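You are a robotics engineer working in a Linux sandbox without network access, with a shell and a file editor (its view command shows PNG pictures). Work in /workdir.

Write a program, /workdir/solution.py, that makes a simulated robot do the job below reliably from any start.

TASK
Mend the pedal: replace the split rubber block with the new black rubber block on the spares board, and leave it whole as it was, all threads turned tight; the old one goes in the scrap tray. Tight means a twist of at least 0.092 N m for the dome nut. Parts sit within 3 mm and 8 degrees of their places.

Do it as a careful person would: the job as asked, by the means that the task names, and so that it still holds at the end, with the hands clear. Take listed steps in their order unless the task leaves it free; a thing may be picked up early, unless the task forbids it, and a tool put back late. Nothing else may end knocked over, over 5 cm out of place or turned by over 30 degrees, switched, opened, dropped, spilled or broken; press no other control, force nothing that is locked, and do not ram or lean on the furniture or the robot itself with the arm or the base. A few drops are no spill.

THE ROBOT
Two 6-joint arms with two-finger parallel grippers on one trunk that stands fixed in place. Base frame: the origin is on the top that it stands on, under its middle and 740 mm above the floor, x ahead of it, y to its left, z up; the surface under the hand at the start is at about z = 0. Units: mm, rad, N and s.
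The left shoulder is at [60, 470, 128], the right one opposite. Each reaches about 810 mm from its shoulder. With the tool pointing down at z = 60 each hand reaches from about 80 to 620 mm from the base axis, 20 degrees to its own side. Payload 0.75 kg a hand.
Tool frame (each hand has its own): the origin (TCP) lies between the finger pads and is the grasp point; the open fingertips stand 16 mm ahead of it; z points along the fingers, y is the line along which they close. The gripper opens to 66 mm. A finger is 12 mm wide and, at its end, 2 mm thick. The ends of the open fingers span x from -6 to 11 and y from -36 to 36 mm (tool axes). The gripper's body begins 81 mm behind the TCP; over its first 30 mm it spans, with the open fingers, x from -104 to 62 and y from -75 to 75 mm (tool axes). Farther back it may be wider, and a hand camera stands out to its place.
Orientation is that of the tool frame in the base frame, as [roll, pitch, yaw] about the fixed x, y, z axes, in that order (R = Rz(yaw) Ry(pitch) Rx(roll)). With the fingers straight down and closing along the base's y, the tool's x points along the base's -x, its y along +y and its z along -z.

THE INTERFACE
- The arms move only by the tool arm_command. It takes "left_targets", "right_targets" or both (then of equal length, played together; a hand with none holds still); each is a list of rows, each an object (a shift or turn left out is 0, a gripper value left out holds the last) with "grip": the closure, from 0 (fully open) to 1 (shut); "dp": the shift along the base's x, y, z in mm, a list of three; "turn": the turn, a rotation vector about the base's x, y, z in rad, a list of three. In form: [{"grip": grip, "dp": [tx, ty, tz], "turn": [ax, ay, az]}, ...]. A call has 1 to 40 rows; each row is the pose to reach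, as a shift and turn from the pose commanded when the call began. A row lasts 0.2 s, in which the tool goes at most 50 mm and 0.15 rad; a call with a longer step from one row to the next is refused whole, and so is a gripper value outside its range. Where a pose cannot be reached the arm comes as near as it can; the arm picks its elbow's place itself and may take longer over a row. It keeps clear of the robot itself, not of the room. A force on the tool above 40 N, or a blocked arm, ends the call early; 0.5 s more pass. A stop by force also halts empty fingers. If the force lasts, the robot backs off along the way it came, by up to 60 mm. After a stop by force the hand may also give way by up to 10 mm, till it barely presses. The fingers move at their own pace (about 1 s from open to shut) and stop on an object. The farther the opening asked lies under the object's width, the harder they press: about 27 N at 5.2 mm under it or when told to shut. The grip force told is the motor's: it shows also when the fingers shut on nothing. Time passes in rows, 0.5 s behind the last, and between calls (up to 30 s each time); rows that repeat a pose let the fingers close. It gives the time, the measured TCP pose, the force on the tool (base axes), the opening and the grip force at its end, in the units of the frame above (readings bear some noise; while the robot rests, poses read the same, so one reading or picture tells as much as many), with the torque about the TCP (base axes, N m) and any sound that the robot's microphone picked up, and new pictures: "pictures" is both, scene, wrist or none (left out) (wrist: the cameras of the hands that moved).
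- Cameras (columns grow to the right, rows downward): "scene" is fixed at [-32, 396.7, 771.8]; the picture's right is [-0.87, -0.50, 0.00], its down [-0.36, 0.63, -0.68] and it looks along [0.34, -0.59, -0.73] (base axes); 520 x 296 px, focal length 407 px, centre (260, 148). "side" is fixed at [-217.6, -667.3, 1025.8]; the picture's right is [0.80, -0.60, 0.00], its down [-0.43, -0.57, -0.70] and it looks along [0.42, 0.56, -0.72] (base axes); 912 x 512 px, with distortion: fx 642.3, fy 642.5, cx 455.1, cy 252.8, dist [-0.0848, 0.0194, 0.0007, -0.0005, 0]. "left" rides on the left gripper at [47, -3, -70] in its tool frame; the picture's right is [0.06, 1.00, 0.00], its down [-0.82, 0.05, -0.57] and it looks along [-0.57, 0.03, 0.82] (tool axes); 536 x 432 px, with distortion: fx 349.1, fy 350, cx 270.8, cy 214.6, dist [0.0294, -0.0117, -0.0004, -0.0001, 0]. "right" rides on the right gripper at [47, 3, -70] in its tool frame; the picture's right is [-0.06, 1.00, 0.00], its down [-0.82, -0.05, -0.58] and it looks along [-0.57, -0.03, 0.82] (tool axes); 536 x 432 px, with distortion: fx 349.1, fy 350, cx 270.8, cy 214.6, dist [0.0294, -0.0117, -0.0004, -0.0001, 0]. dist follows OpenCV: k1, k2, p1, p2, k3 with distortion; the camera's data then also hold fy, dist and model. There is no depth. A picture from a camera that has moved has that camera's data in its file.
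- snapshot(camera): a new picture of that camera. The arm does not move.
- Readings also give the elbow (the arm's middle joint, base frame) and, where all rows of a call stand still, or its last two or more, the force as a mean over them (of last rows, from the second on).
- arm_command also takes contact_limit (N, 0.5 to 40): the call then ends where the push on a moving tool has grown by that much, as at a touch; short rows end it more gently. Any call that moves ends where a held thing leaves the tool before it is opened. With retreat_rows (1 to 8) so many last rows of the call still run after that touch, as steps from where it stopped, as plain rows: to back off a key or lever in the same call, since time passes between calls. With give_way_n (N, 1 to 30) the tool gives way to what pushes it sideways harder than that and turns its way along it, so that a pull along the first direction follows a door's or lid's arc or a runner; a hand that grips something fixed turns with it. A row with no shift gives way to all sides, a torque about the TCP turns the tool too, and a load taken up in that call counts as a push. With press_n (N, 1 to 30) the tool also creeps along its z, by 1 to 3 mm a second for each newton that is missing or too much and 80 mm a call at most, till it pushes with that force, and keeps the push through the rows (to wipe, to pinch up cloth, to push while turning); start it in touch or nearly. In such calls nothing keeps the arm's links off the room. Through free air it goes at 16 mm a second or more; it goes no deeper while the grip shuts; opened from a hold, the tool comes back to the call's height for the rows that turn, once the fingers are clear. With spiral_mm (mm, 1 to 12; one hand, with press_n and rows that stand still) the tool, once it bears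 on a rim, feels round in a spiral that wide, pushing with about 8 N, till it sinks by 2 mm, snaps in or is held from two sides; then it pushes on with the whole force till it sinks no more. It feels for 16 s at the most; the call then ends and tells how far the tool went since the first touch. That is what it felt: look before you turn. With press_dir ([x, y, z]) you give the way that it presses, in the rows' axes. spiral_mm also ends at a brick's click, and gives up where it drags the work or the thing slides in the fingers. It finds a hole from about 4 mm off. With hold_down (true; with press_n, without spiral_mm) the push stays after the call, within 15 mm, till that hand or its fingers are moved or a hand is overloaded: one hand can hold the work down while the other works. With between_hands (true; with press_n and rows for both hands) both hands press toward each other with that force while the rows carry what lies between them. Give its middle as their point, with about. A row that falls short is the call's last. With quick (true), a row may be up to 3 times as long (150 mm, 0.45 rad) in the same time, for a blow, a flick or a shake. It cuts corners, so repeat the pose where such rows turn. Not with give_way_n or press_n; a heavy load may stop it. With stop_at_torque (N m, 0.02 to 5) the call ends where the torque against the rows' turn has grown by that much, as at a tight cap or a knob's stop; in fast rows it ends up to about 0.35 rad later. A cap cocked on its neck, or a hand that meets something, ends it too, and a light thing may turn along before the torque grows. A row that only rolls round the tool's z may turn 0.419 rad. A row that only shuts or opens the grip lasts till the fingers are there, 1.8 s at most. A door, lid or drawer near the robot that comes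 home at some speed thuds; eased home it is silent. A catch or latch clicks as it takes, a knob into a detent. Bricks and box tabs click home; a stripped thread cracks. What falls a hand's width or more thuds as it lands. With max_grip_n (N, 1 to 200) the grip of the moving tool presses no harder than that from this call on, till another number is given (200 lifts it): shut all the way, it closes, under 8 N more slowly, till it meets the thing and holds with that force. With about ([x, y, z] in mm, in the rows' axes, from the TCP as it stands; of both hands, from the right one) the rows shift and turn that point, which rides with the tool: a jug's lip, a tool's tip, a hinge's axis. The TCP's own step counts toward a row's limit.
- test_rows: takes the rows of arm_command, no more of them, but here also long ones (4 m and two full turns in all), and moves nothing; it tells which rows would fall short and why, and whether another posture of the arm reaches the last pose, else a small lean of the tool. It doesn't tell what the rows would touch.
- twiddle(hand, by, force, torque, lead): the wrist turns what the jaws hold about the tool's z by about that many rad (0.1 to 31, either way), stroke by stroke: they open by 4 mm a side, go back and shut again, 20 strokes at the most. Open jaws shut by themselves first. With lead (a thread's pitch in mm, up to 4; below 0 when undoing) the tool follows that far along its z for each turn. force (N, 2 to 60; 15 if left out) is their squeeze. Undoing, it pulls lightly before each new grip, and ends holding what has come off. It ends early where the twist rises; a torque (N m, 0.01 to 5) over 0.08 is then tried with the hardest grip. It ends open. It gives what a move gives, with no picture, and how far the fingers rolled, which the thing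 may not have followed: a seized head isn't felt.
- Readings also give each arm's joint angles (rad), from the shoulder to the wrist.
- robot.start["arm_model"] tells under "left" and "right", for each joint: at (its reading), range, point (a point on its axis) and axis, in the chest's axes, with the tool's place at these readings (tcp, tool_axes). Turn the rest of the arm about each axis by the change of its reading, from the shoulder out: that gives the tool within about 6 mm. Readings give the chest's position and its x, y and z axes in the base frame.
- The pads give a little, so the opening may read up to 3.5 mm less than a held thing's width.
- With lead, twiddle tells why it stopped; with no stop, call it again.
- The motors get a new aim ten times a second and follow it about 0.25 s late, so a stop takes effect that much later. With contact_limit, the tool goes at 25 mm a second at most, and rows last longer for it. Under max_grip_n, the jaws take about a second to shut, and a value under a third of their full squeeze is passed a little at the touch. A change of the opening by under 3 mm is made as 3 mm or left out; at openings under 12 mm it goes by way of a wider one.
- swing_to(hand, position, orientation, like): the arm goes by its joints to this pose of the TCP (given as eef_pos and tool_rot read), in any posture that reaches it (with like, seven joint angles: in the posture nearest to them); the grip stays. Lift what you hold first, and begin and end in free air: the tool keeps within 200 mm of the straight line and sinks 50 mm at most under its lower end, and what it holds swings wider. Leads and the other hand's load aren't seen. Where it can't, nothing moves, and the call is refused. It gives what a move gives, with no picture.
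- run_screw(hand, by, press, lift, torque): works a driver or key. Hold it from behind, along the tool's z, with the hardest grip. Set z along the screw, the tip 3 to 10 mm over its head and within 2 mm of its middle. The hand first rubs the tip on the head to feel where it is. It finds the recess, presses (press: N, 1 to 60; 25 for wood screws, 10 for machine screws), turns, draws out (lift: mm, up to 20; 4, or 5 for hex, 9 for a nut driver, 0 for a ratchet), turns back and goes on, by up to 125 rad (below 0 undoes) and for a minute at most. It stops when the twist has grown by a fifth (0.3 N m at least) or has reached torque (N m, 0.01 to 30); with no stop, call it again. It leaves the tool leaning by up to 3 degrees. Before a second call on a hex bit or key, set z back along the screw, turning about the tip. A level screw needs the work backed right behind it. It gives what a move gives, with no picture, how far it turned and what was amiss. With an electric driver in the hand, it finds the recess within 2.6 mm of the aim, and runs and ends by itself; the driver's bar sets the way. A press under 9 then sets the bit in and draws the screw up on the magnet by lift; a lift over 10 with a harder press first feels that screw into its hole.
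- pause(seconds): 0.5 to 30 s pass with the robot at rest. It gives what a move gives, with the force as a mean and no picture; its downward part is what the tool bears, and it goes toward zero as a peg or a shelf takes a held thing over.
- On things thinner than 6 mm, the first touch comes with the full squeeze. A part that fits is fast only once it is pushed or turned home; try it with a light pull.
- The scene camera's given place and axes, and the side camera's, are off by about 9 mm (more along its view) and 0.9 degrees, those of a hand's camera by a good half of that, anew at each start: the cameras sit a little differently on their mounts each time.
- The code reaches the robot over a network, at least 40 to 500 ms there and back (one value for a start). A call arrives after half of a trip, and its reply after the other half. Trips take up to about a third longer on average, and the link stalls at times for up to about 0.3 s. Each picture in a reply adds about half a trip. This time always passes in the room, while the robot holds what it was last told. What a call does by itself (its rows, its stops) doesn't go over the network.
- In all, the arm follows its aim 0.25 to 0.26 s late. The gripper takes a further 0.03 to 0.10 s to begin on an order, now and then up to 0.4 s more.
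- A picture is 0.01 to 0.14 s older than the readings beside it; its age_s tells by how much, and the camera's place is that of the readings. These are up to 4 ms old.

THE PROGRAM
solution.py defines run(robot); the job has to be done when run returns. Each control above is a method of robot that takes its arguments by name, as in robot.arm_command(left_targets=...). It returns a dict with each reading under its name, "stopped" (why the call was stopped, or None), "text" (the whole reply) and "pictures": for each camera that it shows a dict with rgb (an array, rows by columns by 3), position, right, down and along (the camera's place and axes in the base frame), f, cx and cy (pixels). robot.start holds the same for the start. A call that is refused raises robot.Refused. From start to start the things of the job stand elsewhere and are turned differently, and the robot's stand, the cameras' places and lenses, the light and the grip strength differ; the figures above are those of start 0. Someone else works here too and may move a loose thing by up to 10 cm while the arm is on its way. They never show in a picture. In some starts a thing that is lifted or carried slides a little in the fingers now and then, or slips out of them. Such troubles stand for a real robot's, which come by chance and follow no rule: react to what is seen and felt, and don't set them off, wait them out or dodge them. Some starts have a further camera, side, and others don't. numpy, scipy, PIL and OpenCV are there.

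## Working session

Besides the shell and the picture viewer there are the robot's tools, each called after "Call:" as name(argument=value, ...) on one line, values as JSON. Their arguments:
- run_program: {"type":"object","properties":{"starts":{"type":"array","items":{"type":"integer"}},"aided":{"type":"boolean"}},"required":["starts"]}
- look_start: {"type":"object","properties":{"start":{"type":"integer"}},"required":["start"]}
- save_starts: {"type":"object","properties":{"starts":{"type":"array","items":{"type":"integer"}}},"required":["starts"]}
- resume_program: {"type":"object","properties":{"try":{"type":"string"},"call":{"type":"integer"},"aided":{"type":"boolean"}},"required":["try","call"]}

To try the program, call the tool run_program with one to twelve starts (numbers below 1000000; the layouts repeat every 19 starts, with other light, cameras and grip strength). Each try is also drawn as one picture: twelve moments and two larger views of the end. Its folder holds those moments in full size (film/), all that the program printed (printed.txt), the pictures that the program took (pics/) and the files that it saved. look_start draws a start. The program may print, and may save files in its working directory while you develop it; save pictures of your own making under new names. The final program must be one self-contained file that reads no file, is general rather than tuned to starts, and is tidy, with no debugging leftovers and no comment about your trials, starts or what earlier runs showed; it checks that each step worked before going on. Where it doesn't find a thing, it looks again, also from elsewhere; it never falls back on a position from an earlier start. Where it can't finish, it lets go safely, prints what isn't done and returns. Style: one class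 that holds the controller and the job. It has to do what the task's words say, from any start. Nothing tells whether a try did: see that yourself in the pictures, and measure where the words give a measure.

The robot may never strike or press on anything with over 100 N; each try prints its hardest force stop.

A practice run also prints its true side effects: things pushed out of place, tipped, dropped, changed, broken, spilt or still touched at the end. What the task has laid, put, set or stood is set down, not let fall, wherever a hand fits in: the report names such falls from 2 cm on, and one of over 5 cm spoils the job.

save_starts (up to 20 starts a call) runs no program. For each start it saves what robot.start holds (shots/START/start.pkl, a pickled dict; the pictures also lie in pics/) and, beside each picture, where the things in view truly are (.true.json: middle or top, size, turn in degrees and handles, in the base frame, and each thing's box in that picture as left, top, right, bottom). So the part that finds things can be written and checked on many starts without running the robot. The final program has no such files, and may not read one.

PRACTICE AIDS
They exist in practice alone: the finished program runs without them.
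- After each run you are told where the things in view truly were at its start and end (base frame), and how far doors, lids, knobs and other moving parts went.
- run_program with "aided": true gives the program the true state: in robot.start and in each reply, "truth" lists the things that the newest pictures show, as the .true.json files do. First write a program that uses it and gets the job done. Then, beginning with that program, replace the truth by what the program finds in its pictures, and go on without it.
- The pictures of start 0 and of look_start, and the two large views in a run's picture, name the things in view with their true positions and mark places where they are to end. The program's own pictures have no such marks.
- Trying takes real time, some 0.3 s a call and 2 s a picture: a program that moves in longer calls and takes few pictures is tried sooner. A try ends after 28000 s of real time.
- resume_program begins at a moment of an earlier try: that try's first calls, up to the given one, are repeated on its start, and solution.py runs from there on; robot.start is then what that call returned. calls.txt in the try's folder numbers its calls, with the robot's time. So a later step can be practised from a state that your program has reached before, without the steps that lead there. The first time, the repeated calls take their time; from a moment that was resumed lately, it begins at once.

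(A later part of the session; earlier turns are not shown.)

```bash
cd /workdir; sed -n 900,1330p solution.py
```

```text
        while found:
            spots = np.array([m.pose[:2, 3] for m in found])
            near = norm(spots[:, None] - spots, axis=2) < 55
            worth = np.array([m.overlap ** 2 * min(m.share, .8) for m in found])
            group = near[np.argmax(near @ worth)]
            ranked.append(found[np.argmax(worth * group)].pose)
            found = [m for m, taken in zip(found, group) if not taken]
        return ranked

    def fit_leaflet(self, pose):
        if pose is None:
            return None
        pose = pose @ flat(-10)
        best = max((fit(view, LEAFLET, pose, (10, 25, .5, .003, .003, .06),
                        self.fingers_in(view) + self.screens(self.leaflet), (24, 12, 6, 3)) for view in self.views),
                   key=lambda f: f.score * f.length)
        return flat(*best.pose[:2, 3], 0, yaw_of(best.pose)) @ flat(-3) if best.score > .4 else pose

    def map_table(self):
        """Finds the leaflet, the board and the free parts of the table."""
        plan = table_plan(self.views, [self.fingers_in(view) + self.scene(self.leaflet, self.board)
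                                       for view in self.views])
        for thing, pose in ((self.leaflet, self.fit_leaflet(leaflet_on(plan))), (self.board, board_on(plan))):
            thing.pose, thing.on = pose, None if pose is None else 'table'
        self.free = cv2.distanceTransform(np.pad((plan.wood > .7) & (plan.edges < .4), 1).view(np.uint8),
                                          cv2.DIST_L2, 5)[1:-1, 1:-1] * CELL

    def locate_pedal(self, views):
        found = self.candidates(views, self.pedal_shape(), [flat()], POLE)
        if not found:
            raise RuntimeError('the pedal is not to be seen')
        self.pedal, self.pedal_found = facing(found[0], self.pedal), True

    def get_ready(self):
        self.views, self.pedal_fits = [], []
        for arm in self.arms:
            self.reset(arm, self.home(arm))
        self.views = self.survey()
        for arm in self.arms:
            arm.wood = wood_tint([tints(view) for view in self.views if view.arm is arm])
        for view in sorted(self.views, key=lambda view: -view.width):
            self.fit_fingers(view)
        self.locate_pedal(self.views)
        self.map_table()
        for arm in self.arms:
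            self.use(arm)
            self.learn_arm(arm)
        self.map_table()
        self.find_split_block()
        self.holder.sure = True

    def see_pedal(self, view, *without):
        """Follows the pedal in a picture from near by."""
        cover = self.fingers_in(view) + self.load_in(view)
        found = fit(view, self.pedal_shape(*without), self.pedal, (8, 8, 2, .01, .01, .04), cover, (12, 6, 3, 3),
                    flat(*self.pedal[:2, 3], 0, yaw_of(self.pedal)))
        if found.length > 30:
            if found.score < .33:
                raise RuntimeError('the pedal is not where it was')
            self.pedal = found.pose

    def load_in(self, view):
        load = view.arm.load
        return placed(view.camera @ inv(view.arm.mount) @ load.pose, load.shape) if load else []

    def find_split_block(self):
        """Turns the pedal's frame so that its x points to the paler, perished block."""
        paler = []
        for view in self.views:
            light = np.log(view.rgb.mean(2) + 8)
            ends = [light[painted(view, placed(self.where(block), [solid(box(12, 12, -25, 15))]))
                          & ~painted(view, self.fingers_in(view) + self.scene(block, self.holder))]
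                    for block in (self.old, self.kept)]
            if min(map(len, ends)) > 60:
                paler.append(np.median(ends[0]) - np.median(ends[1]))
        if not paler or abs(np.median(paler)) < .2:
            raise RuntimeError('neither block looks split')
        if np.median(paler) < 0:
            self.pedal = self.pedal @ spun(Z, PI)
        self.kept.shape = BLOCK

    def support(self, point, thing):
        """The height of the top that a thing at this point stands on."""
        for below, height in ((self.holder, 35), (self.tray, 4), (self.board, 12)):
            if below.on and below is not thing and thing is not self.tray:
                if (placed(self.where(below), below.shape)[0].planes @ np.r_[point[:2], 3, 1] < 0).all():
                    return height
        return 0

    def screens(self, thing):
        """What may hide a loose thing, or be taken for it."""
        return self.scene(thing, self.board) + placed(self.pedal, FRAME)

    def fit_thing(self, view, thing, pose):
        """A thing's pose near a given one, with a score that is 0 if it doesn't look like being there."""
        level, hand = frame(pose[:3, 3]), self.fingers_in(view) + self.load_in(view)
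        perched = thing.on == 'pedal' and thing is self.plate and pose[2, 3] > PLATE_SEAT + 5
        if perched:
            spread, reaches, cover = (6, 6, 3, .1, .1, .15), (16, 8, 4, 3), []
        elif thing.on == 'pedal':
            spread, reaches, cover = (1, 1, 4, .02, .02, .15), (8, 4, 3), self.scene(thing)
        else:
            tilt = .005 + .04 * self.doubt
            spread, reaches = (8, 8, 1 + 2 * self.doubt, tilt, tilt, .15), (20, 12, 6, 3, 3)
            cover = [s for s in self.screens(thing) if s.tone != 'red']
        found = fit(view, placed(inv(level) @ pose, thing.shape), level, spread, hand + cover, reaches)
        pose = found.pose @ inv(level) @ pose
        if thing is self.tray:
            pose = flat(*pose[:2, 3], 0, yaw_of(pose))
        fill = filled(view, placed(pose, thing.shape), hand)
        coloured = thing.on == 'pedal' or fill > (.2 if thing is self.plate else .35)
        among_like_edges = thing is self.plate and thing.on == 'table' and self.support(pose[:3, 3], thing) == 35
        score = found.score * (found.length > 18 and coloured)
        return Record(pose=pose, score=score - .2 * among_like_edges - .1 * perched)

    def track(self, view, thing, poses=None, least=None):
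        """Follows a thing in a picture from near by, or from the best of some poses; tells whether it is there."""
        fits = [self.fit_thing(view, thing, pose) for pose in ([self.where(thing)] if poses is None else poses)]
        found = max(fits, key=lambda f: f.score, default=Record(score=0))
        usual = .24 if thing.shape is NUT else .2 if thing is self.tray else .47 if thing.on == 'pedal' else .34
        if found.score < (least or usual):
            return False
        if thing.on != 'pedal':
            thing.pose = found.pose
        elif thing.shape is NUT:
            thing.pose = flat(*thing.pose[:3, 3], yaw_of(inv(self.pedal) @ found.pose))
        else:
            thing.pose = inv(self.pedal) @ found.pose
        return True

    def examine(self, view, thing):
        """Makes out in a close picture which way up a loose nut or the plate rests, and tells whether it is there."""
        middle = carry(thing.pose, Z * 7)
        foot = flat(*middle[:2], self.support(middle, thing), yaw_of(thing.pose))
        yaws = [np.arange(0, period - .01, PI / 9) if thing.shape is NUT else [0] for period in (HEX, HEX, 2 * PI)]
        return self.track(view, thing, [foot @ spun(Z, yaw) @ rest for rest, some in zip(thing.rests, yaws)
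                                        for yaw in some], .3)

    def see(self, view, thing):
        if thing.on == 'pedal':
            self.see_pedal(view)
        elif not self.track(view, thing):
            raise RuntimeError(f'the {thing.name} is not where it was')

    def look_at(self, point, distance, which=0, across=0 * X):
        """A picture of a point from one of the handiest viewpoints, if need be from farther off.

        across: a direction that is better seen from the side.
        """
        def awkward(q):
            T = forward(arm.shoulder, q)
            return 8 * T[2, 2] + .3 * abs(q[5]) + 3 * abs(T[:3, 0] @ across)

        arms = sorted(self.arms, key=lambda arm: (arm.load is not None, norm(point - arm.shoulder)))
        for farther, arm in itertools.product((1, 1.5, 2.2), arms):
            choice = sorted(self.viewpoints(arm, point, np.array([1, 1.22]) * distance * farther, 20), key=awkward)
            for q in (choice[which % len(choice):] + choice)[:6] if choice else []:
                if self.route(arm, q):
                    self.use(arm)
                    self.travel(arm, q, None if arm.load else 66)
                    return self.look(arm)
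        raise RuntimeError('no hand gets a view')

    def find_pedal(self):
        for which in range(3):
            if which == 2:
                self.locate_pedal(self.survey())
            found = self.fit_pedal(self.look_at(carry(self.pedal, Z * 80), 265, 5 * which))
            if found:
                self.pedal, self.holder.sure = flat(*found.pose[:2, 3], 0, yaw_of(found.pose)), True
                return
        raise RuntimeError('the pedal is not to be seen')

    def inspect(self, thing, point):
        """Looks closely for a thing round a point of the table, and tells whether it is there."""
        view = self.look_at(point, 195, self.tries)
        before, last = (thing.on, thing.pose), self.where(thing)
        poses = [last] if thing.on == 'table' else []
        cover = self.fingers_in(view) + self.load_in(view) + self.screens(thing)
        for m in match(view, thing.shape, thing.rests, cover):
            ray = view.camera[:3, 3] - m.pose[:3, 3]
            raised = [(height, frame(ray / ray[2] * height) @ m.pose) for height in (35, 12, 4, 0)]
            resting = next((T for height, T in raised if self.support(T[:3, 3], thing) == height), m.pose)
            poses.append(facing(resting, last))
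        if thing is self.plate:  # on the holder it mirrors the blue, and only its edges show it
            spots = itertools.product(range(-24, 25, 8), (-30, 30), [35], (-.2, 0, .2))
            poses += [self.pedal @ flat(*spot) @ rest for spot in spots for rest in thing.rests]
        thing.on, poses = 'table', [pose for pose in poses if norm(pose[:2, 3] - point[:2]) < 130]
        least = .15 if thing.shape is NUT else .3 if thing is self.plate else thing.hold and .44 - .02 * self.tries
        found = self.track(view, thing, poses, least)
        if found and thing.shape is NUT:
            found = self.examine(self.look_at(thing.pose[:3, 3], 135, self.tries), thing)
        if found and thing is self.plate:
            found = self.examine(self.look_at(thing.pose[:3, 3], 150, self.tries, thing.pose[:3, 0]), thing)
        if not found:
            thing.on, thing.pose = before
        return found

    def guesses(self, thing):
        """Points round which a thing may be: where it was last, then where new pictures suggest."""
        def was_taken(point):
            return not self.free[cell_of(point)] and not self.support(point, thing)

        if thing.on:
            spot = self.where(thing)[:3, 3]
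            yield np.r_[spot[:2], self.support(spot, thing) + thing.rests[0][2, 3]]
        for fresh in (False, True)[bool(thing.on):]:
            views = self.survey() if fresh else self.views
            points = [pose[:3, 3] for pose in self.candidates(views, thing.shape, thing.rests, self.screens(thing))]
            yield from (sorted(points, key=was_taken) if thing.on else points)[:3]

    def inspect_pedal(self, thing):
        """Tells whether a thing is on its rod. The plate may also have fallen onto the rods' ends."""
        near = thing is self.plate and norm(gap(self.where(thing), self.pedal)[:2]) < 70
        if thing.on != 'pedal' and not near:
            return False
        before, poses = (thing.on, thing.pose), [thing.pose if thing.on == 'pedal' else thing.seat]
        if thing is self.plate:
            poses += [flat(x, y, ROD_TOP - 25 * abs(tilt)) @ spun(Y, tilt)
                      for x in (-16, -8, 0, 8, 16) for y in (-6, 0, 6) for tilt in (-.2, 0, .2)]
        view = self.look_at(carry(self.pedal, poses[0][:3, 3]), 150, self.tries)
        self.see_pedal(view, thing)
        thing.on = 'pedal'
        found = self.track(view, thing, [self.pedal @ pose for pose in poses])
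        if not found:
            thing.on, thing.pose = before
        return found

    def find(self, thing):
        """Makes sure where the pedal is, and a thing: on its rod or anywhere on the table."""
        if not self.holder.sure:
            self.find_pedal()
        thing.sure = (thing.sure or self.inspect_pedal(thing)
                      or any(self.inspect(thing, point) for point in self.guesses(thing)))
        if not thing.sure:
            raise RuntimeError(f'the {thing.name} is not to be seen')

    # ------------------------------------------------------------ holding things

    def take(self, arm, thing):
        """Notes that a thing is now square between the fingers."""
        T = inv(self.tool(arm)) @ self.where(thing)
        face = T[:3, np.argmax(np.abs(T[1, :3]))]
        R = turn(np.cross(face * np.sign(face[1]), Y))
        thing.pose, thing.on, arm.load = frame(T[:3, 3] * (1, 0, 1), R @ T[:3, :3]), 'arm', thing

    def leave(self, arm):
        """Notes that the held thing is now on its rod, if it is over it, or else on the table."""
        thing, T = arm.load, self.where(arm.load)
        thing.pose, thing.on, arm.load = T, 'table', None
        T = inv(self.pedal) @ T
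        if norm(gap(T, thing.seat)[:2]) < 6:
            thing.pose, thing.on = flat(*thing.seat[:3, 3], yaw_of(T)), 'pedal'

    def holds(self, arm, thing):
        return -3.6 < self.width(arm) - thing.hold.across < (6 if thing.on == 'table' or arm.load else 2.5)

    def see_load(self, view):
        """Measures how the held thing lies between the fingers, in which it may have slid or swung."""
        thing, pinch = view.arm.load, flat(z=TIP - 4)
        if not self.holds(view.arm, thing):
            raise RuntimeError(f'the {thing.name} has slipped out')
        there, inside = view.camera @ inv(view.arm.mount) @ pinch, inv(pinch) @ thing.pose
        shape = placed(np.diag([1, thing.hold.squashed, 1, 1]) @ inside, thing.shape)
        cover = self.fingers_in(view)
        spread = (2, .3, 2, .005, .02 if thing.shape is NUT else .06, .01)
        found = fit(view, shape, there, spread, cover, (12, 6, 3, 3))
        if found.score < .42:
            moves = itertools.product((-4, 0, 4), (-6, 0, 6), (-.4, -.2, 0, .2, .4))
            other = max((fit(view, shape, there @ frame((x, 0, z), turn(Y * swung)), spread, cover, (12, 6, 3, 3))
                         for x, z, swung in moves), key=lambda f: f.score * (f.length > found.length / 2))
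            found = other if other.score > max(found.score + .15, .42) else found
        thing.pose = pinch @ inv(there) @ found.pose @ inside

    def strain(self, arm, thing, pose, lift, on_rod):
        """How awkward it is for an arm to hold a thing at a pose and to rise from it; infinite if it cannot."""
        give = .12 if thing.shape is NUT else .01 if on_rod else .05
        postures = [self.posture(arm, flat(z=z) @ pose, give) for z in (0, lift)]
        if any(q is None for q in postures):
            return np.inf
        blind = on_rod * 10 * max(0, .72 + (pose @ arm.mount)[2, 2])
        return blind + 5 * (1 + pose[2, 2]) + sum(.002 * q[5] ** 2 + max(0, .9 - q[2]) ** 2 for q in postures)

    def crowding(self, pose, thing, least=6., width=None):
        """A cost for the hand's lack of room round a thing at that pose; infinite if it has too little."""
        width = thing.hold.opening if width is None else width
        scene, tips = self.obstacles(thing), placed(pose, fingers(width))
        too_deep = max(0, -apart(tips, TABLE))  # a thing that is held that deep is let go so far over the table
        if too_deep > 8 * (thing.on == 'arm') or apart(tips, scene) < 1.5:
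            return np.inf
        body = placed(pose, hand_body(width))
        room, corners = apart(body, scene + ARM_FEET + TABLE), np.vstack([s.points for s in body])
        over_clutter = not self.free[cell_of(corners[corners[:, 2] < 50])].all()
        return max(0, 22 - room) / 5 + 2 * over_clutter + 3 * too_deep if room > least else np.inf

    def best_goal(self, arm, thing, held, place, bound=np.inf):
        """The strain and the pose of the easiest of a place's goals for a thing held like that; or None."""
        base = self.where(place.base) if place.base else flat()
        tools = base @ np.array(place.goals) @ inv(held)
        least = place.costs + 5 * (1 + tools[:, 2, 2])
        best = bound, None
        for k in np.argsort(least):
            if least[k] < best[0] - .02 and -tools[k, 2, 2] > np.cos(place.steepest + .1):
                strain = place.costs[k] + self.strain(arm, thing, tools[k], place.entry + 12, place.entry > 0)
                if strain < best[0]:
                    strain += self.crowding(tools[k], thing, 8 if place.base else 20 - 2 * self.doubt)
                if strain < best[0]:
                    best = strain, place.goals[k]
        return None if best[1] is None else best

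    def lift_for(self, thing):
        return ROD_TOP + 12 - thing.pose[2, 3] - thing.hold.foot if thing.on == 'pedal' else 25

    def grasps(self, thing, there, askew=PI):
        """Ways to grasp a thing at a pose, the plainest first: a cost, the thing's twin, and the tool's pose on that.

        askew: the largest angle between the fingers and the thing's own downward direction.
        """
        hold, loose, ways, choices = thing.hold, thing.on != 'pedal', [], []
        if abs(there[2, 2]) > .7:
            pinch = frame(hold.under) @ spun(X, PI) if there[2, 2] < 0 and hold.under else flat(z=hold.pinch)
            for twin, side, (k, makeshift), lean in itertools.product(
                    hold.twins, hold.sides, enumerate([flat()] + loose * hold.makeshifts),
                    (0, .2, -.2, .4, -.4, .6, -.6, .75, -.75)):
                ways.append((1.5 * (k > 0), twin, side @ pinch @ makeshift @ pointing_down(0 * Z, 0, lean)))
        else:
            skews = np.arange(12) * PI / 6 if thing.shape is NUT else (0, PI)
            for twin, skew, lean in itertools.product(hold.twins[:1 if thing.shape is NUT else 2], skews,
                                                      (0, .3, -.3, .52, -.52, .62, -.62, .7, -.7)):
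                T = there @ twin
                tool = pointing_down(carry(T, Z * hold.pinch), np.arctan2(T[1, 2], T[0, 2]) + skew, lean)
                ways.append((2 * abs(np.sin(skew)), twin, inv(T) @ tool @ flat(x=-3.5)))
        tilts = (0, -1, 1) if loose and thing is not self.plate else (0,)
        for (cost, twin, grasp), tilt, depth in itertools.product(ways, tilts, (hold.depth, hold.depth / 3)):
            grasp = grasp @ spun(X, .25 * tilt) @ flat(z=depth - TIP)
            if (there @ twin @ grasp)[2, 2] < -.7 and -grasp[2, 2] >= np.cos(askew):
                cost += 2 * abs(tilt) + 1 - depth / hold.depth + self.doubt * self.dice.random() / 2
                choices.append((cost, twin, grasp))
        return sorted(choices, key=lambda choice: choice[0])

    def can_grasp(self, thing, there, askew=PI):
        """Whether a plain grasp would get at a loose thing at that pose."""
        tools = (there @ twin @ grasp for cost, twin, grasp in self.grasps(thing, there, askew) if cost < 2)
        return any(min(self.strain(arm, thing, tool, 25, False) for arm in self.arms) < np.inf
                   and self.crowding(tool, thing, 15) < np.inf for tool in tools)

    def best_grasp(self, thing, place):
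        """The arm, the twin of the thing and the tool's pose on it that best take it to a place; or None."""
        there, best, goals = self.where(thing), (np.inf, None), {}
        for cost, twin, grasp in self.grasps(thing, there):
            tool = there @ twin @ grasp
            if cost + 5 * (1 + tool[2, 2]) < best[0]:
                cost += self.crowding(tool, thing)
            for arm in self.arms * bool(cost + 5 * (1 + tool[2, 2]) < best[0]):
                strain = cost + self.strain(arm, thing, tool, self.lift_for(thing), thing.on == 'pedal')
                key = arm.name, (grasp.round(3) + 0.).tobytes()
                if strain < best[0] - .05 and key not in goals:
                    goals[key] = self.best_goal(arm, thing, inv(grasp), place, best[0] - strain)
                if goals.get(key) and strain + goals[key][0] < best[0]:
                    best = strain + goals[key][0], (arm, twin, grasp)
        return best[1]

    def best_drag(self, thing):
        """The arm, its tool's pose on top of a thing, and the shift that best bring the thing into the open."""
        shape, scene = placed(thing.pose, thing.shape), self.obstacles(thing)
        top = np.r_[shape[0].points[:, :2].mean(0), shape[0].points[:, 2].max() + 2]

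        def room(shift):
            return min(apart(placed(frame(shift), shape), scene), 50)

        shifts = [turn(Z * k * PI / 8) @ X * far for k in range(16) for far in (30, 60, 90)]
        shifts = [shift for shift in shifts if on_table(top + shift)
                  and min(room(shift * k / 6) for k in range(1, 7)) > min(room(0 * X), 4) - 2 - self.tries]
        tools = [pointing_down(top, k * PI / 6, lean) @ spun(X, tilt) @ flat(z=-TIP)
                 for k in range(12) for lean in (0, .3, -.3, .6, -.6) for tilt in (0, .3, -.3, .55, -.55)]
        tools = sorted(((self.crowding(T, thing, width=0) + 5 * T[2, 2], T) for T in tools), key=lambda way: way[0])
        shifts.sort(key=lambda shift: norm(shift) / 8 - room(shift))
        for shift in sorted(shifts, key=lambda shift: not self.can_grasp(thing, frame(shift) @ thing.pose)):
            for (cost, T), arm in itertools.product(tools, self.arms):
                way = [frame(shift * share) @ T for share in (0, .5, 1)] + [frame(shift) @ T @ flat(z=-45)]
                if cost < np.inf and all(self.strain(arm, thing, pose, 25, False)
                                         + self.crowding(pose, thing, width=0) < np.inf for pose in way):
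                    return arm, T, shift
        raise RuntimeError(f'no hand gets at the {thing.name}')

    def use(self, arm):
        """Gets the other arm out of the way."""
        for other in self.arms:
            if other is not arm and norm(self.joints(other) - self.home(other)) > .2:
                self.travel(other, self.home(other))

    def come_to(self, arm, thing, target, width):
        """Brings the fingers to a thing, looking on the way. target() is the tool's pose there."""
        self.use(arm)
        self.travel(arm, self.reach(arm, target() @ flat(z=-50)), thing.hold.opening)
        for back in (50, 25):
            self.go(arm, target() @ flat(z=-back), near=2, tries=2)
            self.see(self.look(arm), thing)
        if width != thing.hold.opening:
            self.grip(arm, width)
        self.go(arm, target(), step=8)

    def close_on(self, arm, thing):
        self.grip(arm, 0)
        if not self.holds(arm, thing):
            thing.sure = False
            raise RuntimeError(f'the fingers missed the {thing.name}')

    def rise(self, arm, by, step=6., until=None):
        self.follow(arm, self.line(arm, self.joints(arm), flat(z=by) @ self.tool(arm), step), until=until)

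    def pick(self, arm, thing, grasp):
        self.come_to(arm, thing, lambda: self.where(thing) @ grasp, thing.hold.opening)
        self.see(self.look(arm), thing)
        self.close_on(arm, thing)
        lift = self.lift_for(thing)
        self.take(arm, thing)
        self.rise(arm, lift)

    def drag(self, thing):
        """Drags a loose thing that no grasp gets at into the open, with the shut fingertips on its top."""
        arm, tool, shift = self.best_drag(thing)
        offset = inv(thing.pose) @ tool
        self.come_to(arm, thing, lambda: thing.pose @ offset, 0)
        pressed = flat(z=-8) @ self.tool(arm)
        down = self.line(arm, self.joints(arm), pressed, 3)
        thing.pose, thing.sure = frame(shift) @ thing.pose, False
        self.follow(arm, down + self.line(arm, down[-1], frame(shift) @ pressed, 5))
        self.withdraw(arm, 45)

    def hover(self, arm, place, goal):
```

```bash
cd /workdir; sed -n 1330,1750p solution.py
```

```text
    def hover(self, arm, place, goal):
        """Brings the held thing just over its goal, looking on the way. Gives the goal in the base frame."""
        def there():
            return self.where(place.base) @ goal if place.base else goal

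        def tool(height):
            return flat(z=place.entry + height) @ there() @ inv(arm.load.pose)

        self.use(arm)
        aside = frame(tool(22)[:3, 0] * (-25, -25, 0)) @ tool(22)
        hides_rod = place.entry > 20 and self.room(arm, [self.reach(arm, aside)]) > 9
        start = aside if hides_rod else tool(22)
        if norm(gap(self.tool(arm), start)[:3]) > 40:
            self.travel(arm, self.reach(arm, start))
        if hides_rod:
            self.go(arm, aside, near=3, step=8, tries=2)
            self.see_pedal(self.look(arm))
        for height, near in ((22, 2), (5, .7), (5, .7), (5, .7)):
            self.go(arm, tool(height), near=near, step=8)
            view = self.look(arm)
            self.see_load(view)
            if place.base and not hides_rod:
                self.see(view, place.base)
            off = gap(self.tool(arm), tool(5))
            if norm(off[:2]) < (.8 if place.entry else 4) and height == 5:
                break
        return there()

    def lower(self, arm, pose, step=2.):
        """Lowers the held thing toward a pose, and tells by how much it stays above."""
        self.follow(arm, self.line(arm, self.joints(arm), pose @ inv(arm.load.pose), step))
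        off = gap(self.where(arm.load), pose)
        return off[2]

    def thread(self, arm, place, goal):
        """Gets the held thing onto the end of its rod, feeling round for the hole if it stays on the rim."""
        depth = 20 if place.entry > 20 else 7
        for _ in range(4):
            there = self.hover(arm, place, goal)
            target, sank = flat(z=place.entry - depth) @ there, False
            if self.lower(arm, target) > depth / 2 + 1.3:
                self.follow(arm, [self.joints(arm)] * 2, until='', press_n=4, spiral_mm=3, press_dir=[0, 0, -1])
                sank = 'it sank' in (self.reading['stopped'] or '')
            off = gap(self.where(arm.load), target)
            if off[2] < depth / 2 + (3.5 if sank else 2) and norm(off[:2]) < 4.5:
                return there
            self.rise(arm, 21 + depth - off[2])
        raise RuntimeError(f'the {arm.load.name} does not go onto its rod')

    def withdraw(self, arm, by=35):
        self.follow(arm, self.line(arm, self.joints(arm), self.tool(arm) @ flat(z=-by), 8))
        if arm.adrift:  # after a stop, the commanded pose is only roughly known
            self.reset(arm, self.motors(arm)[0])

    def ease(self, arm):
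        """Takes the arm's push off a thing that it has set down, so that the opening fingers don't sink."""
        for _ in range(3):
            if self.reading[arm.name + '_wrist_force'][2] > 8:
                self.rise(arm, .5)

    def put(self, arm, place, goal):
        thing = arm.load
        goal = (self.thread if place.entry else self.hover)(arm, place, goal)
        blocked = gap(self.where(thing), goal)[2] > 12 and self.lower(arm, flat(z=4) @ goal, 5) > 25
        if blocked or not 0 < place.entry <= 7 and self.lower(arm, flat(z=-3) @ goal) > 10:
            self.free[norm(CELLS - goal[:3, 3] * (1, 1, 0), axis=2) < 40] = 0
            raise RuntimeError(f'something is in the {thing.name}\'s way')
        if not place.entry:
            self.ease(arm)
        self.leave(arm)
        self.grip(arm, thing.hold.opening)
        self.withdraw(arm)
        view, thing.sure = self.look(arm), False
        if thing.on == 'pedal':
            self.see_pedal(view, thing)
        thing.sure = (self.examine if thing.shape is NUT and thing.on == 'table' else self.track)(view, thing)
        if not thing.sure:
            raise RuntimeError(f'the {thing.name} is not where it was put')

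    def hand_over(self, giver):
        """Turns the held plate over: the other hand takes it from the opposite side."""
        thing, taker = giver.load, next(arm for arm in self.arms if arm is not giver)
        meeting = {arm.name: frame((250, 0, 300), np.c_[Z, -arm.side * X, -arm.side * Y]) for arm in self.arms}
        self.use(giver)
        self.travel(giver, self.reach(giver, meeting[giver.name] @ flat(z=-100)))
        self.travel(taker, self.reach(taker, meeting[taker.name] @ flat(z=-100)), 66)
        self.go(giver, meeting[giver.name] @ flat(z=-TIP), near=5)
        self.see_load(self.look(giver))
        pose = self.where(thing)
        straight = pointing_down(Z * (thing.hold.pinch - thing.hold.depth + TIP))
        grasp = max((side @ straight for side in thing.hold.sides), key=lambda grasp: (pose @ grasp)[2, 0])
        for back in (50, 22):
            self.go(taker, pose @ grasp @ flat(z=-back), near=2, tries=2)
            view = self.look(taker)
            found = fit(view, thing.shape, pose, (8, 8, 8, .05, .05, .05), self.fingers_in(view), (20, 12, 6, 3, 3))
            pose = found.pose if found.score > .3 else pose
        self.go(taker, pose @ grasp, step=8, near=1.5, tries=2)
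        self.close_on(taker, thing)
        giver.load, taker.load, thing.pose = None, thing, inv(self.tool(taker)) @ pose
        self.take(taker, thing)
        self.grip(giver, 66)
        for arm in (giver, taker):
            self.withdraw(arm, 80)

    def bring(self, thing, place):
        """Takes a thing to a place, by way of the table if one grasp won't do."""
        for _ in range(5):
            self.find(thing)
            if place.base:
                self.find(place.base)
            if thing.on != 'arm':
                choice = self.best_grasp(thing, place) or self.best_grasp(thing, self.free_place(thing, place))
                if choice is None and thing.on == 'table':
                    self.drag(thing)
                    continue
                if choice is None:
                    break
                arm, twin, grasp = choice
                thing.pose = thing.pose @ twin
                self.pick(arm, thing, grasp)
            if thing is self.plate and thing.pose[2, 2] > 0:
                self.hand_over(self.holder_of(thing))
            arm = self.holder_of(thing)
            goal = self.best_goal(arm, thing, thing.pose, place)
            if goal:
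                return self.put(arm, place, goal[1])
            self.set_down(arm, place)
        raise RuntimeError(f'there is no way to take the {thing.name} to its place')

    def set_down(self, arm, onward=None):
        place = self.free_place(arm.load, onward)
        goal = self.best_goal(arm, arm.load, arm.load.pose, place)
        if goal is None:
            raise RuntimeError(f'there is no room for the {arm.load.name}')
        self.put(arm, place, goal[1])

    # ------------------------------------------------------------ places

    def tray_place(self):
        """A place has goals, relative to its base, with their costs. A rod ends `entry` above the goal."""
        spots = [(x, y) for x in (-30, 0, 30) for y in (-15, 0, 15)]
        yaws = np.arange(8) * PI / 4
        return Record(base=self.tray, goals=[flat(x, y, 4 + 33, yaw) for x, y in spots for yaw in yaws],
                      costs=np.repeat(norm(spots, axis=1) / 300, len(yaws)), entry=0., steepest=1.)

    def free_place(self, thing, onward=None):
        """Spots of bare table, the better the roomier and the nearer to the pedal.

        onward: the place where the thing goes next; the arm nearest to it has to reach the spot.
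        """
        def distance(points):
            return np.min([(points @ s.planes[:, :3].T + s.planes[:, 3]).max(-1) for s in self.scene(thing)], axis=0)

        ways = [(0, thing.rests[0])]
        if thing.shape is NUT:
            ways += [(1, flat(z=2) @ spun(X, tilt)) for tilt in (.35, -.35)]
        if thing.shape is NUT and self.where(thing)[2, 2] < -.7:
            ways.append((5, flat(z=9) @ spun(Y, 1.9) @ flat(z=-7)))
        elif max((self.where(thing) @ twin)[2, 2] for twin in thing.hold.twins) < .7:
            ways.append((5, thing.rests[-1]))
        poses = np.array([flat(*spot, k * PI / 4) for spot in CELLS[::5, ::5][self.free[::5, ::5] > 20]
                          for k in range(8)]).reshape(-1, 4, 4)
        spots, corners = poses[:, :3, 3], thing.shape[0].points[::2]
        spans = {arm.name: norm((spots - arm.shoulder)[:, :2], axis=1) for arm in self.arms}
        awkward = norm(spots - self.pedal[:3, 3], axis=1) / 500 - np.minimum(distance(spots + Z * 115), 115) / 150
        awkward += np.maximum(260 - np.minimum(*spans.values()), 0) / 40 + self.doubt * self.dice.random(len(spots))
        if onward and onward.base:
            arm = self.nearer_arm(self.where(onward.base) @ onward.goals[0])
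            awkward += np.maximum(spans[arm.name] - 530, 0) / 60
        goals, costs = [], []
        for cost, way in ways:
            under = carry(way, np.vstack([corners, corners / 2, 0 * Z])) * (1, 1, 0) + Z / 2
            under = under @ poses[:, :3, :3].transpose(0, 2, 1) + spots[:, None]
            room = np.minimum(distance(under) - 12, self.free[cell_of(under)]).min(1)
            cost = cost + awkward - np.minimum(room, 45) / 100
            order = np.argsort(cost)
            best = sorted({k for span in spans.values() for k in order[((room > 12) & (span < 560))[order]][:160]})
            if abs(way[2, 2]) < .5:
                best = [k for k in best[::3] if self.can_grasp(thing, poses[k] @ way, .96)]
            goals += list(poses[best] @ way)
            costs += list(cost[best])
        if not goals:
            raise RuntimeError(f'there is no room for the {thing.name}')
        return Record(base=None, goals=goals, costs=np.array(costs) - min(costs), entry=0., steepest=1.)

    def rod_place(self, thing):
        goals = [thing.seat @ twin for twin in thing.hold.twins if twin[2, 2] > 0]
        return Record(base=self.holder, goals=goals, costs=np.zeros(len(goals)),
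                      entry=ROD_TOP - thing.seat[2, 3] - thing.hold.foot, steepest=.4 if thing.shape is NUT else .7)

    def nearer_arm(self, pose):
        return min(self.arms, key=lambda arm: norm(pose[:3, 3] - arm.shoulder))

    # ------------------------------------------------------------ the nuts

    def wrench(self, arm, nut, roll):
        """The tool's pose on a nut that is on its rod, with the last joint at roll."""
        hold = nut.hold
        q = self.reach(arm, pointing_down(carry(self.where(nut), Z * (hold.pinch - hold.depth + TIP))))
        T = forward(arm.shoulder, np.r_[q[:5], roll])
        return frame(carry(self.where(nut), Z * hold.pinch), T[:3, :3]) @ flat(z=hold.depth - TIP)

    def free_roll(self, arm, nut):
        """The widest range of the last joint in which the hand turns freely on a nut."""
        rolls, scene = np.linspace(-2.85, 2.85, 39), self.scene(nut)
        free = [apart(placed(self.wrench(arm, nut, roll), hand_body(nut.hold.opening)), scene) > 16 for roll in rolls]
        runs = [[roll for roll, _ in run] for clear, run in itertools.groupby(zip(rolls, free), lambda pair: pair[1])
                if clear]
        run = max(runs, key=len, default=[])
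        if len(run) < 10:
            raise RuntimeError(f'there is no room to turn the {nut.name}')
        return run[0], run[-1]

    def on_flats(self, arm, nut, limits):
        """The angle of the last joint, just inside the first limit, at which the fingers face the nut's flats."""
        turned = yaw_of(inv(self.wrench(arm, nut, limits[0])) @ self.where(nut))
        way = np.sign(limits[1] - limits[0])
        return limits[0] + way * (way * turned % HEX)

    def come_to_nut(self, nut, way):
        """Gives the arm whose open fingers are now round the nut, and its limits for turning that way."""
        self.find(nut)
        arm = self.nearer_arm(self.where(nut))
        limits = self.free_roll(arm, nut)[::way]
        self.come_to(arm, nut, lambda: self.wrench(arm, nut, self.on_flats(arm, nut, limits)), nut.hold.opening)
        return arm, limits

    def grip_nut(self, arm, nut, limits):
        """Takes a new grip on a nut, at the first limit of the last joint."""
        for _ in range(3):
            if self.width(arm) < nut.hold.opening - 4:
                self.grip(arm, nut.hold.opening)
            roll = self.on_flats(arm, nut, limits)
            self.follow(arm, self.roll(self.joints(arm), roll))
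            pose = self.wrench(arm, nut, roll)
            if norm(gap(pose, self.tool(arm))[:3]) > 1.5:
                self.go(arm, pose, near=1.5, tries=3)
            self.close_on(arm, nut)
            if gap(self.tool(arm), pose)[2] < 4:
                break

    def turn_nut(self, arm, nut, to, step=.4, **options):
        """Turns the gripped nut till the last joint is at an angle, and tells whether it got there."""
        q = self.joints(arm)
        through = self.follow(arm, self.roll(q, to, step), **options)
        angle = q[5] - self.joints(arm)[5]
        height = np.clip(nut.pose[2, 3] + angle / (2 * PI) * PITCH, NUT_SEAT, NUT_FREE)
        nut.pose = flat(*nut.seat[:2, 3], height, yaw_of(nut.pose) + angle)
        return through

    def lift_off(self, arm, nut, risen=0.):
        """Pulls at a gripped nut that has risen by so much already, and tells whether it comes off its rod."""
        before = self.tool(arm)
        self.rise(arm, 28, 4, until='left the tool')
        if self.holds(arm, nut) and self.tool(arm)[2, 3] - before[2, 3] > 15:
            nut.pose = inv(self.pedal) @ self.tool(arm) @ inv(before) @ flat(z=risen) @ self.where(nut)
            self.take(arm, nut)
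        elif self.holds(arm, nut):
            self.follow(arm, self.line(arm, self.joints(arm), before, 4))
        return arm.load is nut

    def undo(self, nut):
        """Unscrews a nut, and ends holding it over its rod."""
        arm, limits = self.come_to_nut(nut, -1)
        turns = (NUT_FREE - nut.pose[2, 3]) / PITCH + .35
        while turns > -4:
            self.grip_nut(arm, nut, limits)
            turns -= (self.joints(arm)[5] - limits[1]) / (2 * PI)
            self.turn_nut(arm, nut, limits[1])
            if turns < 0 and self.lift_off(arm, nut):
                return
        raise RuntimeError(f'the {nut.name} does not come off')

    def pull_on(self, arm, nut, limits):
        """Turns a nut on a little with a new grip, and gives the twist that this took."""
        roll = min(self.joints(arm)[5] - .7, limits[1] - HEX - .3)
        self.grip_nut(arm, nut, (max(roll, limits[0]), limits[1]))
        twists = []
        for _ in range(3):
            self.turn_nut(arm, nut, self.joints(arm)[5] + .07, .05)
            twists.append(self.reading[arm.name + '_wrist_torque'][2])
        if np.mean(twists) > FIRM:
            nut.pose = nut.pose @ spun(Z, .14)
        return np.mean(twists)

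    def do_up(self, nut):
        """Screws a nut down till it is tight, and gives the twist; None if it jams or finds no thread."""
        arm, limits = self.come_to_nut(nut, 1)
        snug, twists, turns = nut.pose[2, 3] < NUT_SEAT + 1.5, [0, 0], 0
        while min(twists[-2:]) < (FIRM if len(twists) < 12 else TIGHT) and turns < 11 and len(twists) < 18:
            if snug:
                twists.append(self.pull_on(arm, nut, limits))
                snug = twists[-1] > FIRM / 2
            else:
                self.grip_nut(arm, nut, limits)
                turns += (limits[1] - self.joints(arm)[5]) / (2 * PI)
                before = self.tool(arm)
                snug = not self.turn_nut(arm, nut, limits[1], .4 if nut.pose[2, 3] > NUT_SEAT + 2 else .2,
                                         until='torque', stop_at_torque=.11)
                risen = gap(self.tool(arm), before)[2]
                if risen > 1 and nut.pose[2, 3] > NUT_FREE - 3 and self.lift_off(arm, nut, risen):
                    raise RuntimeError(f'the {nut.name} rode up instead of taking its thread')
        self.grip(arm, nut.hold.opening)
        self.withdraw(arm)
        return twists[-1] if nut.pose[2, 3] < NUT_SEAT + 1.2 and min(twists[-2:]) >= TIGHT else None

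    # ------------------------------------------------------------ the steps

    def take_off(self, thing):
        """Takes a nut or the plate off the pedal, and sets it down on the table."""
        self.find(thing)
        if thing.on == 'pedal' and thing.shape is NUT:
            self.undo(thing)
        if thing.on == 'arm':
            self.set_down(self.holder_of(thing), self.rod_place(thing))
        elif thing.on == 'pedal':
            self.bring(thing, self.free_place(thing, self.rod_place(thing)))

    def scrap(self, thing):
        for _ in range(2):
            self.find(thing)
            self.find(self.tray)
            if thing.on == 'table' and self.support(thing.pose[:3, 3], thing) == 4:
                return
            self.bring(thing, self.tray_place())
        raise RuntimeError(f'the {thing.name} does not stay in the tray')

    def put_on(self, thing):
        """Sets a block or the plate on its rods, and checks that it sits there."""
        for _ in range(3):
            self.find(thing)
            if thing.on == 'pedal':
                offs = [gap(thing.pose, goal) for goal in self.rod_place(thing).goals]
                if any(norm(off[:3]) < 3 and norm(off[3:]) < .12 for off in offs):
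                    thing.pose = flat(*thing.seat[:3, 3], yaw_of(thing.pose))
                    return
            self.bring(thing, self.rod_place(thing))
        raise RuntimeError(f'the {thing.name} does not sit right')

    def fasten(self, nut):
        self.find(nut)
        if nut.on != 'pedal':
            self.bring(nut, self.rod_place(nut))
            nut.pose = flat(*nut.seat[:3, 3], yaw_of(nut.pose))
        twist = self.do_up(nut)
        if twist is None:
            self.undo(nut)
            raise RuntimeError(f'the {nut.name} did not run down its thread')
        print(f'The {nut.name} is tight at about {twist:.2f} N m.')

    def recover(self, *subjects):
        """After a mishap with these things: notes what is lost, lifts the hands clear and doubts what it knew."""
        self.reading = self.robot.pause(seconds=.5)
        for arm in self.arms:
            if arm.load and not self.holds(arm, arm.load):
                arm.load.sure = False
                self.leave(arm)
            if not arm.load:
                self.grip(arm, max(22, self.width(arm) + 6) if self.width(arm) < 55 else 66)
            if self.tool(arm)[2, 3] < 225:
                self.rise(arm, 235 - self.tool(arm)[2, 3], 8)
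            self.reset(arm, self.motors(arm)[0])
        self.holder.sure = False
        for thing in self.things:
            thing.sure &= thing.on != 'table'
        for thing in subjects if self.doubt else ():
            thing.sure = thing.on == 'arm'

    def attempt(self, step, *things):
        """Runs a step till it works, and tells whether it did."""
        for self.tries in range(7):
            self.leaflet.shape = LEAFLET if self.doubt else LEAFLET_WITH_MARGIN
            try:
                if self.tries:
                    self.recover(*things)
                step(*things)
                return True
            except (RuntimeError, ValueError, self.robot.Refused) as trouble:
                print(f'Trouble: {trouble}.')
        return False

    def let_go(self, arm):
        """Lowers the held thing where the hand is till it touches something, and opens."""
        bottom = min(s.points[:, 2].min() for s in placed(self.tool(arm), self.hand(arm)))
        path = self.line(arm, self.joints(arm), flat(z=-bottom) @ self.tool(arm), 5)
        self.follow(arm, path, until='', contact_limit=15)
        opening = arm.load.hold.opening
        self.leave(arm)
        self.grip(arm, opening)
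        self.withdraw(arm)

    def clear_off(self):
        """Sets down what is still held, and takes both hands away from the work."""
        for arm in self.arms:
            if arm.load:
                (self.set_down if self.tries < 3 else self.let_go)(arm)
        for arm in self.arms:
            if norm(self.joints(arm) - self.home(arm)) > .2:
                self.travel(arm, self.home(arm))

    def run(self):
        first, second = self.nuts
        steps = [('find the pedal', self.get_ready),
                 ('find the scrap tray', self.find, self.tray),
                 ('find the new block', self.find, self.new),
                 ('take off the first nut', self.take_off, first),
                 ('take off the second nut', self.take_off, second),
                 ('take off the end plate', self.take_off, self.plate),
                 ('put the split block in the tray', self.scrap, self.old),
                 ('fit the new block', self.put_on, self.new),
                 ('fit the end plate', self.put_on, self.plate),
                 ('fasten the second nut', self.fasten, second),
                 ('fasten the first nut', self.fasten, first)]
        while steps and self.attempt(*steps[0][1:]):
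            del steps[0]
        self.attempt(self.clear_off)
        print('Not done: ' + '; '.join(step[0] for step in steps) + '.' if steps else 'The pedal is mended.')


def run(robot):
    PedalJob(robot).run()
```

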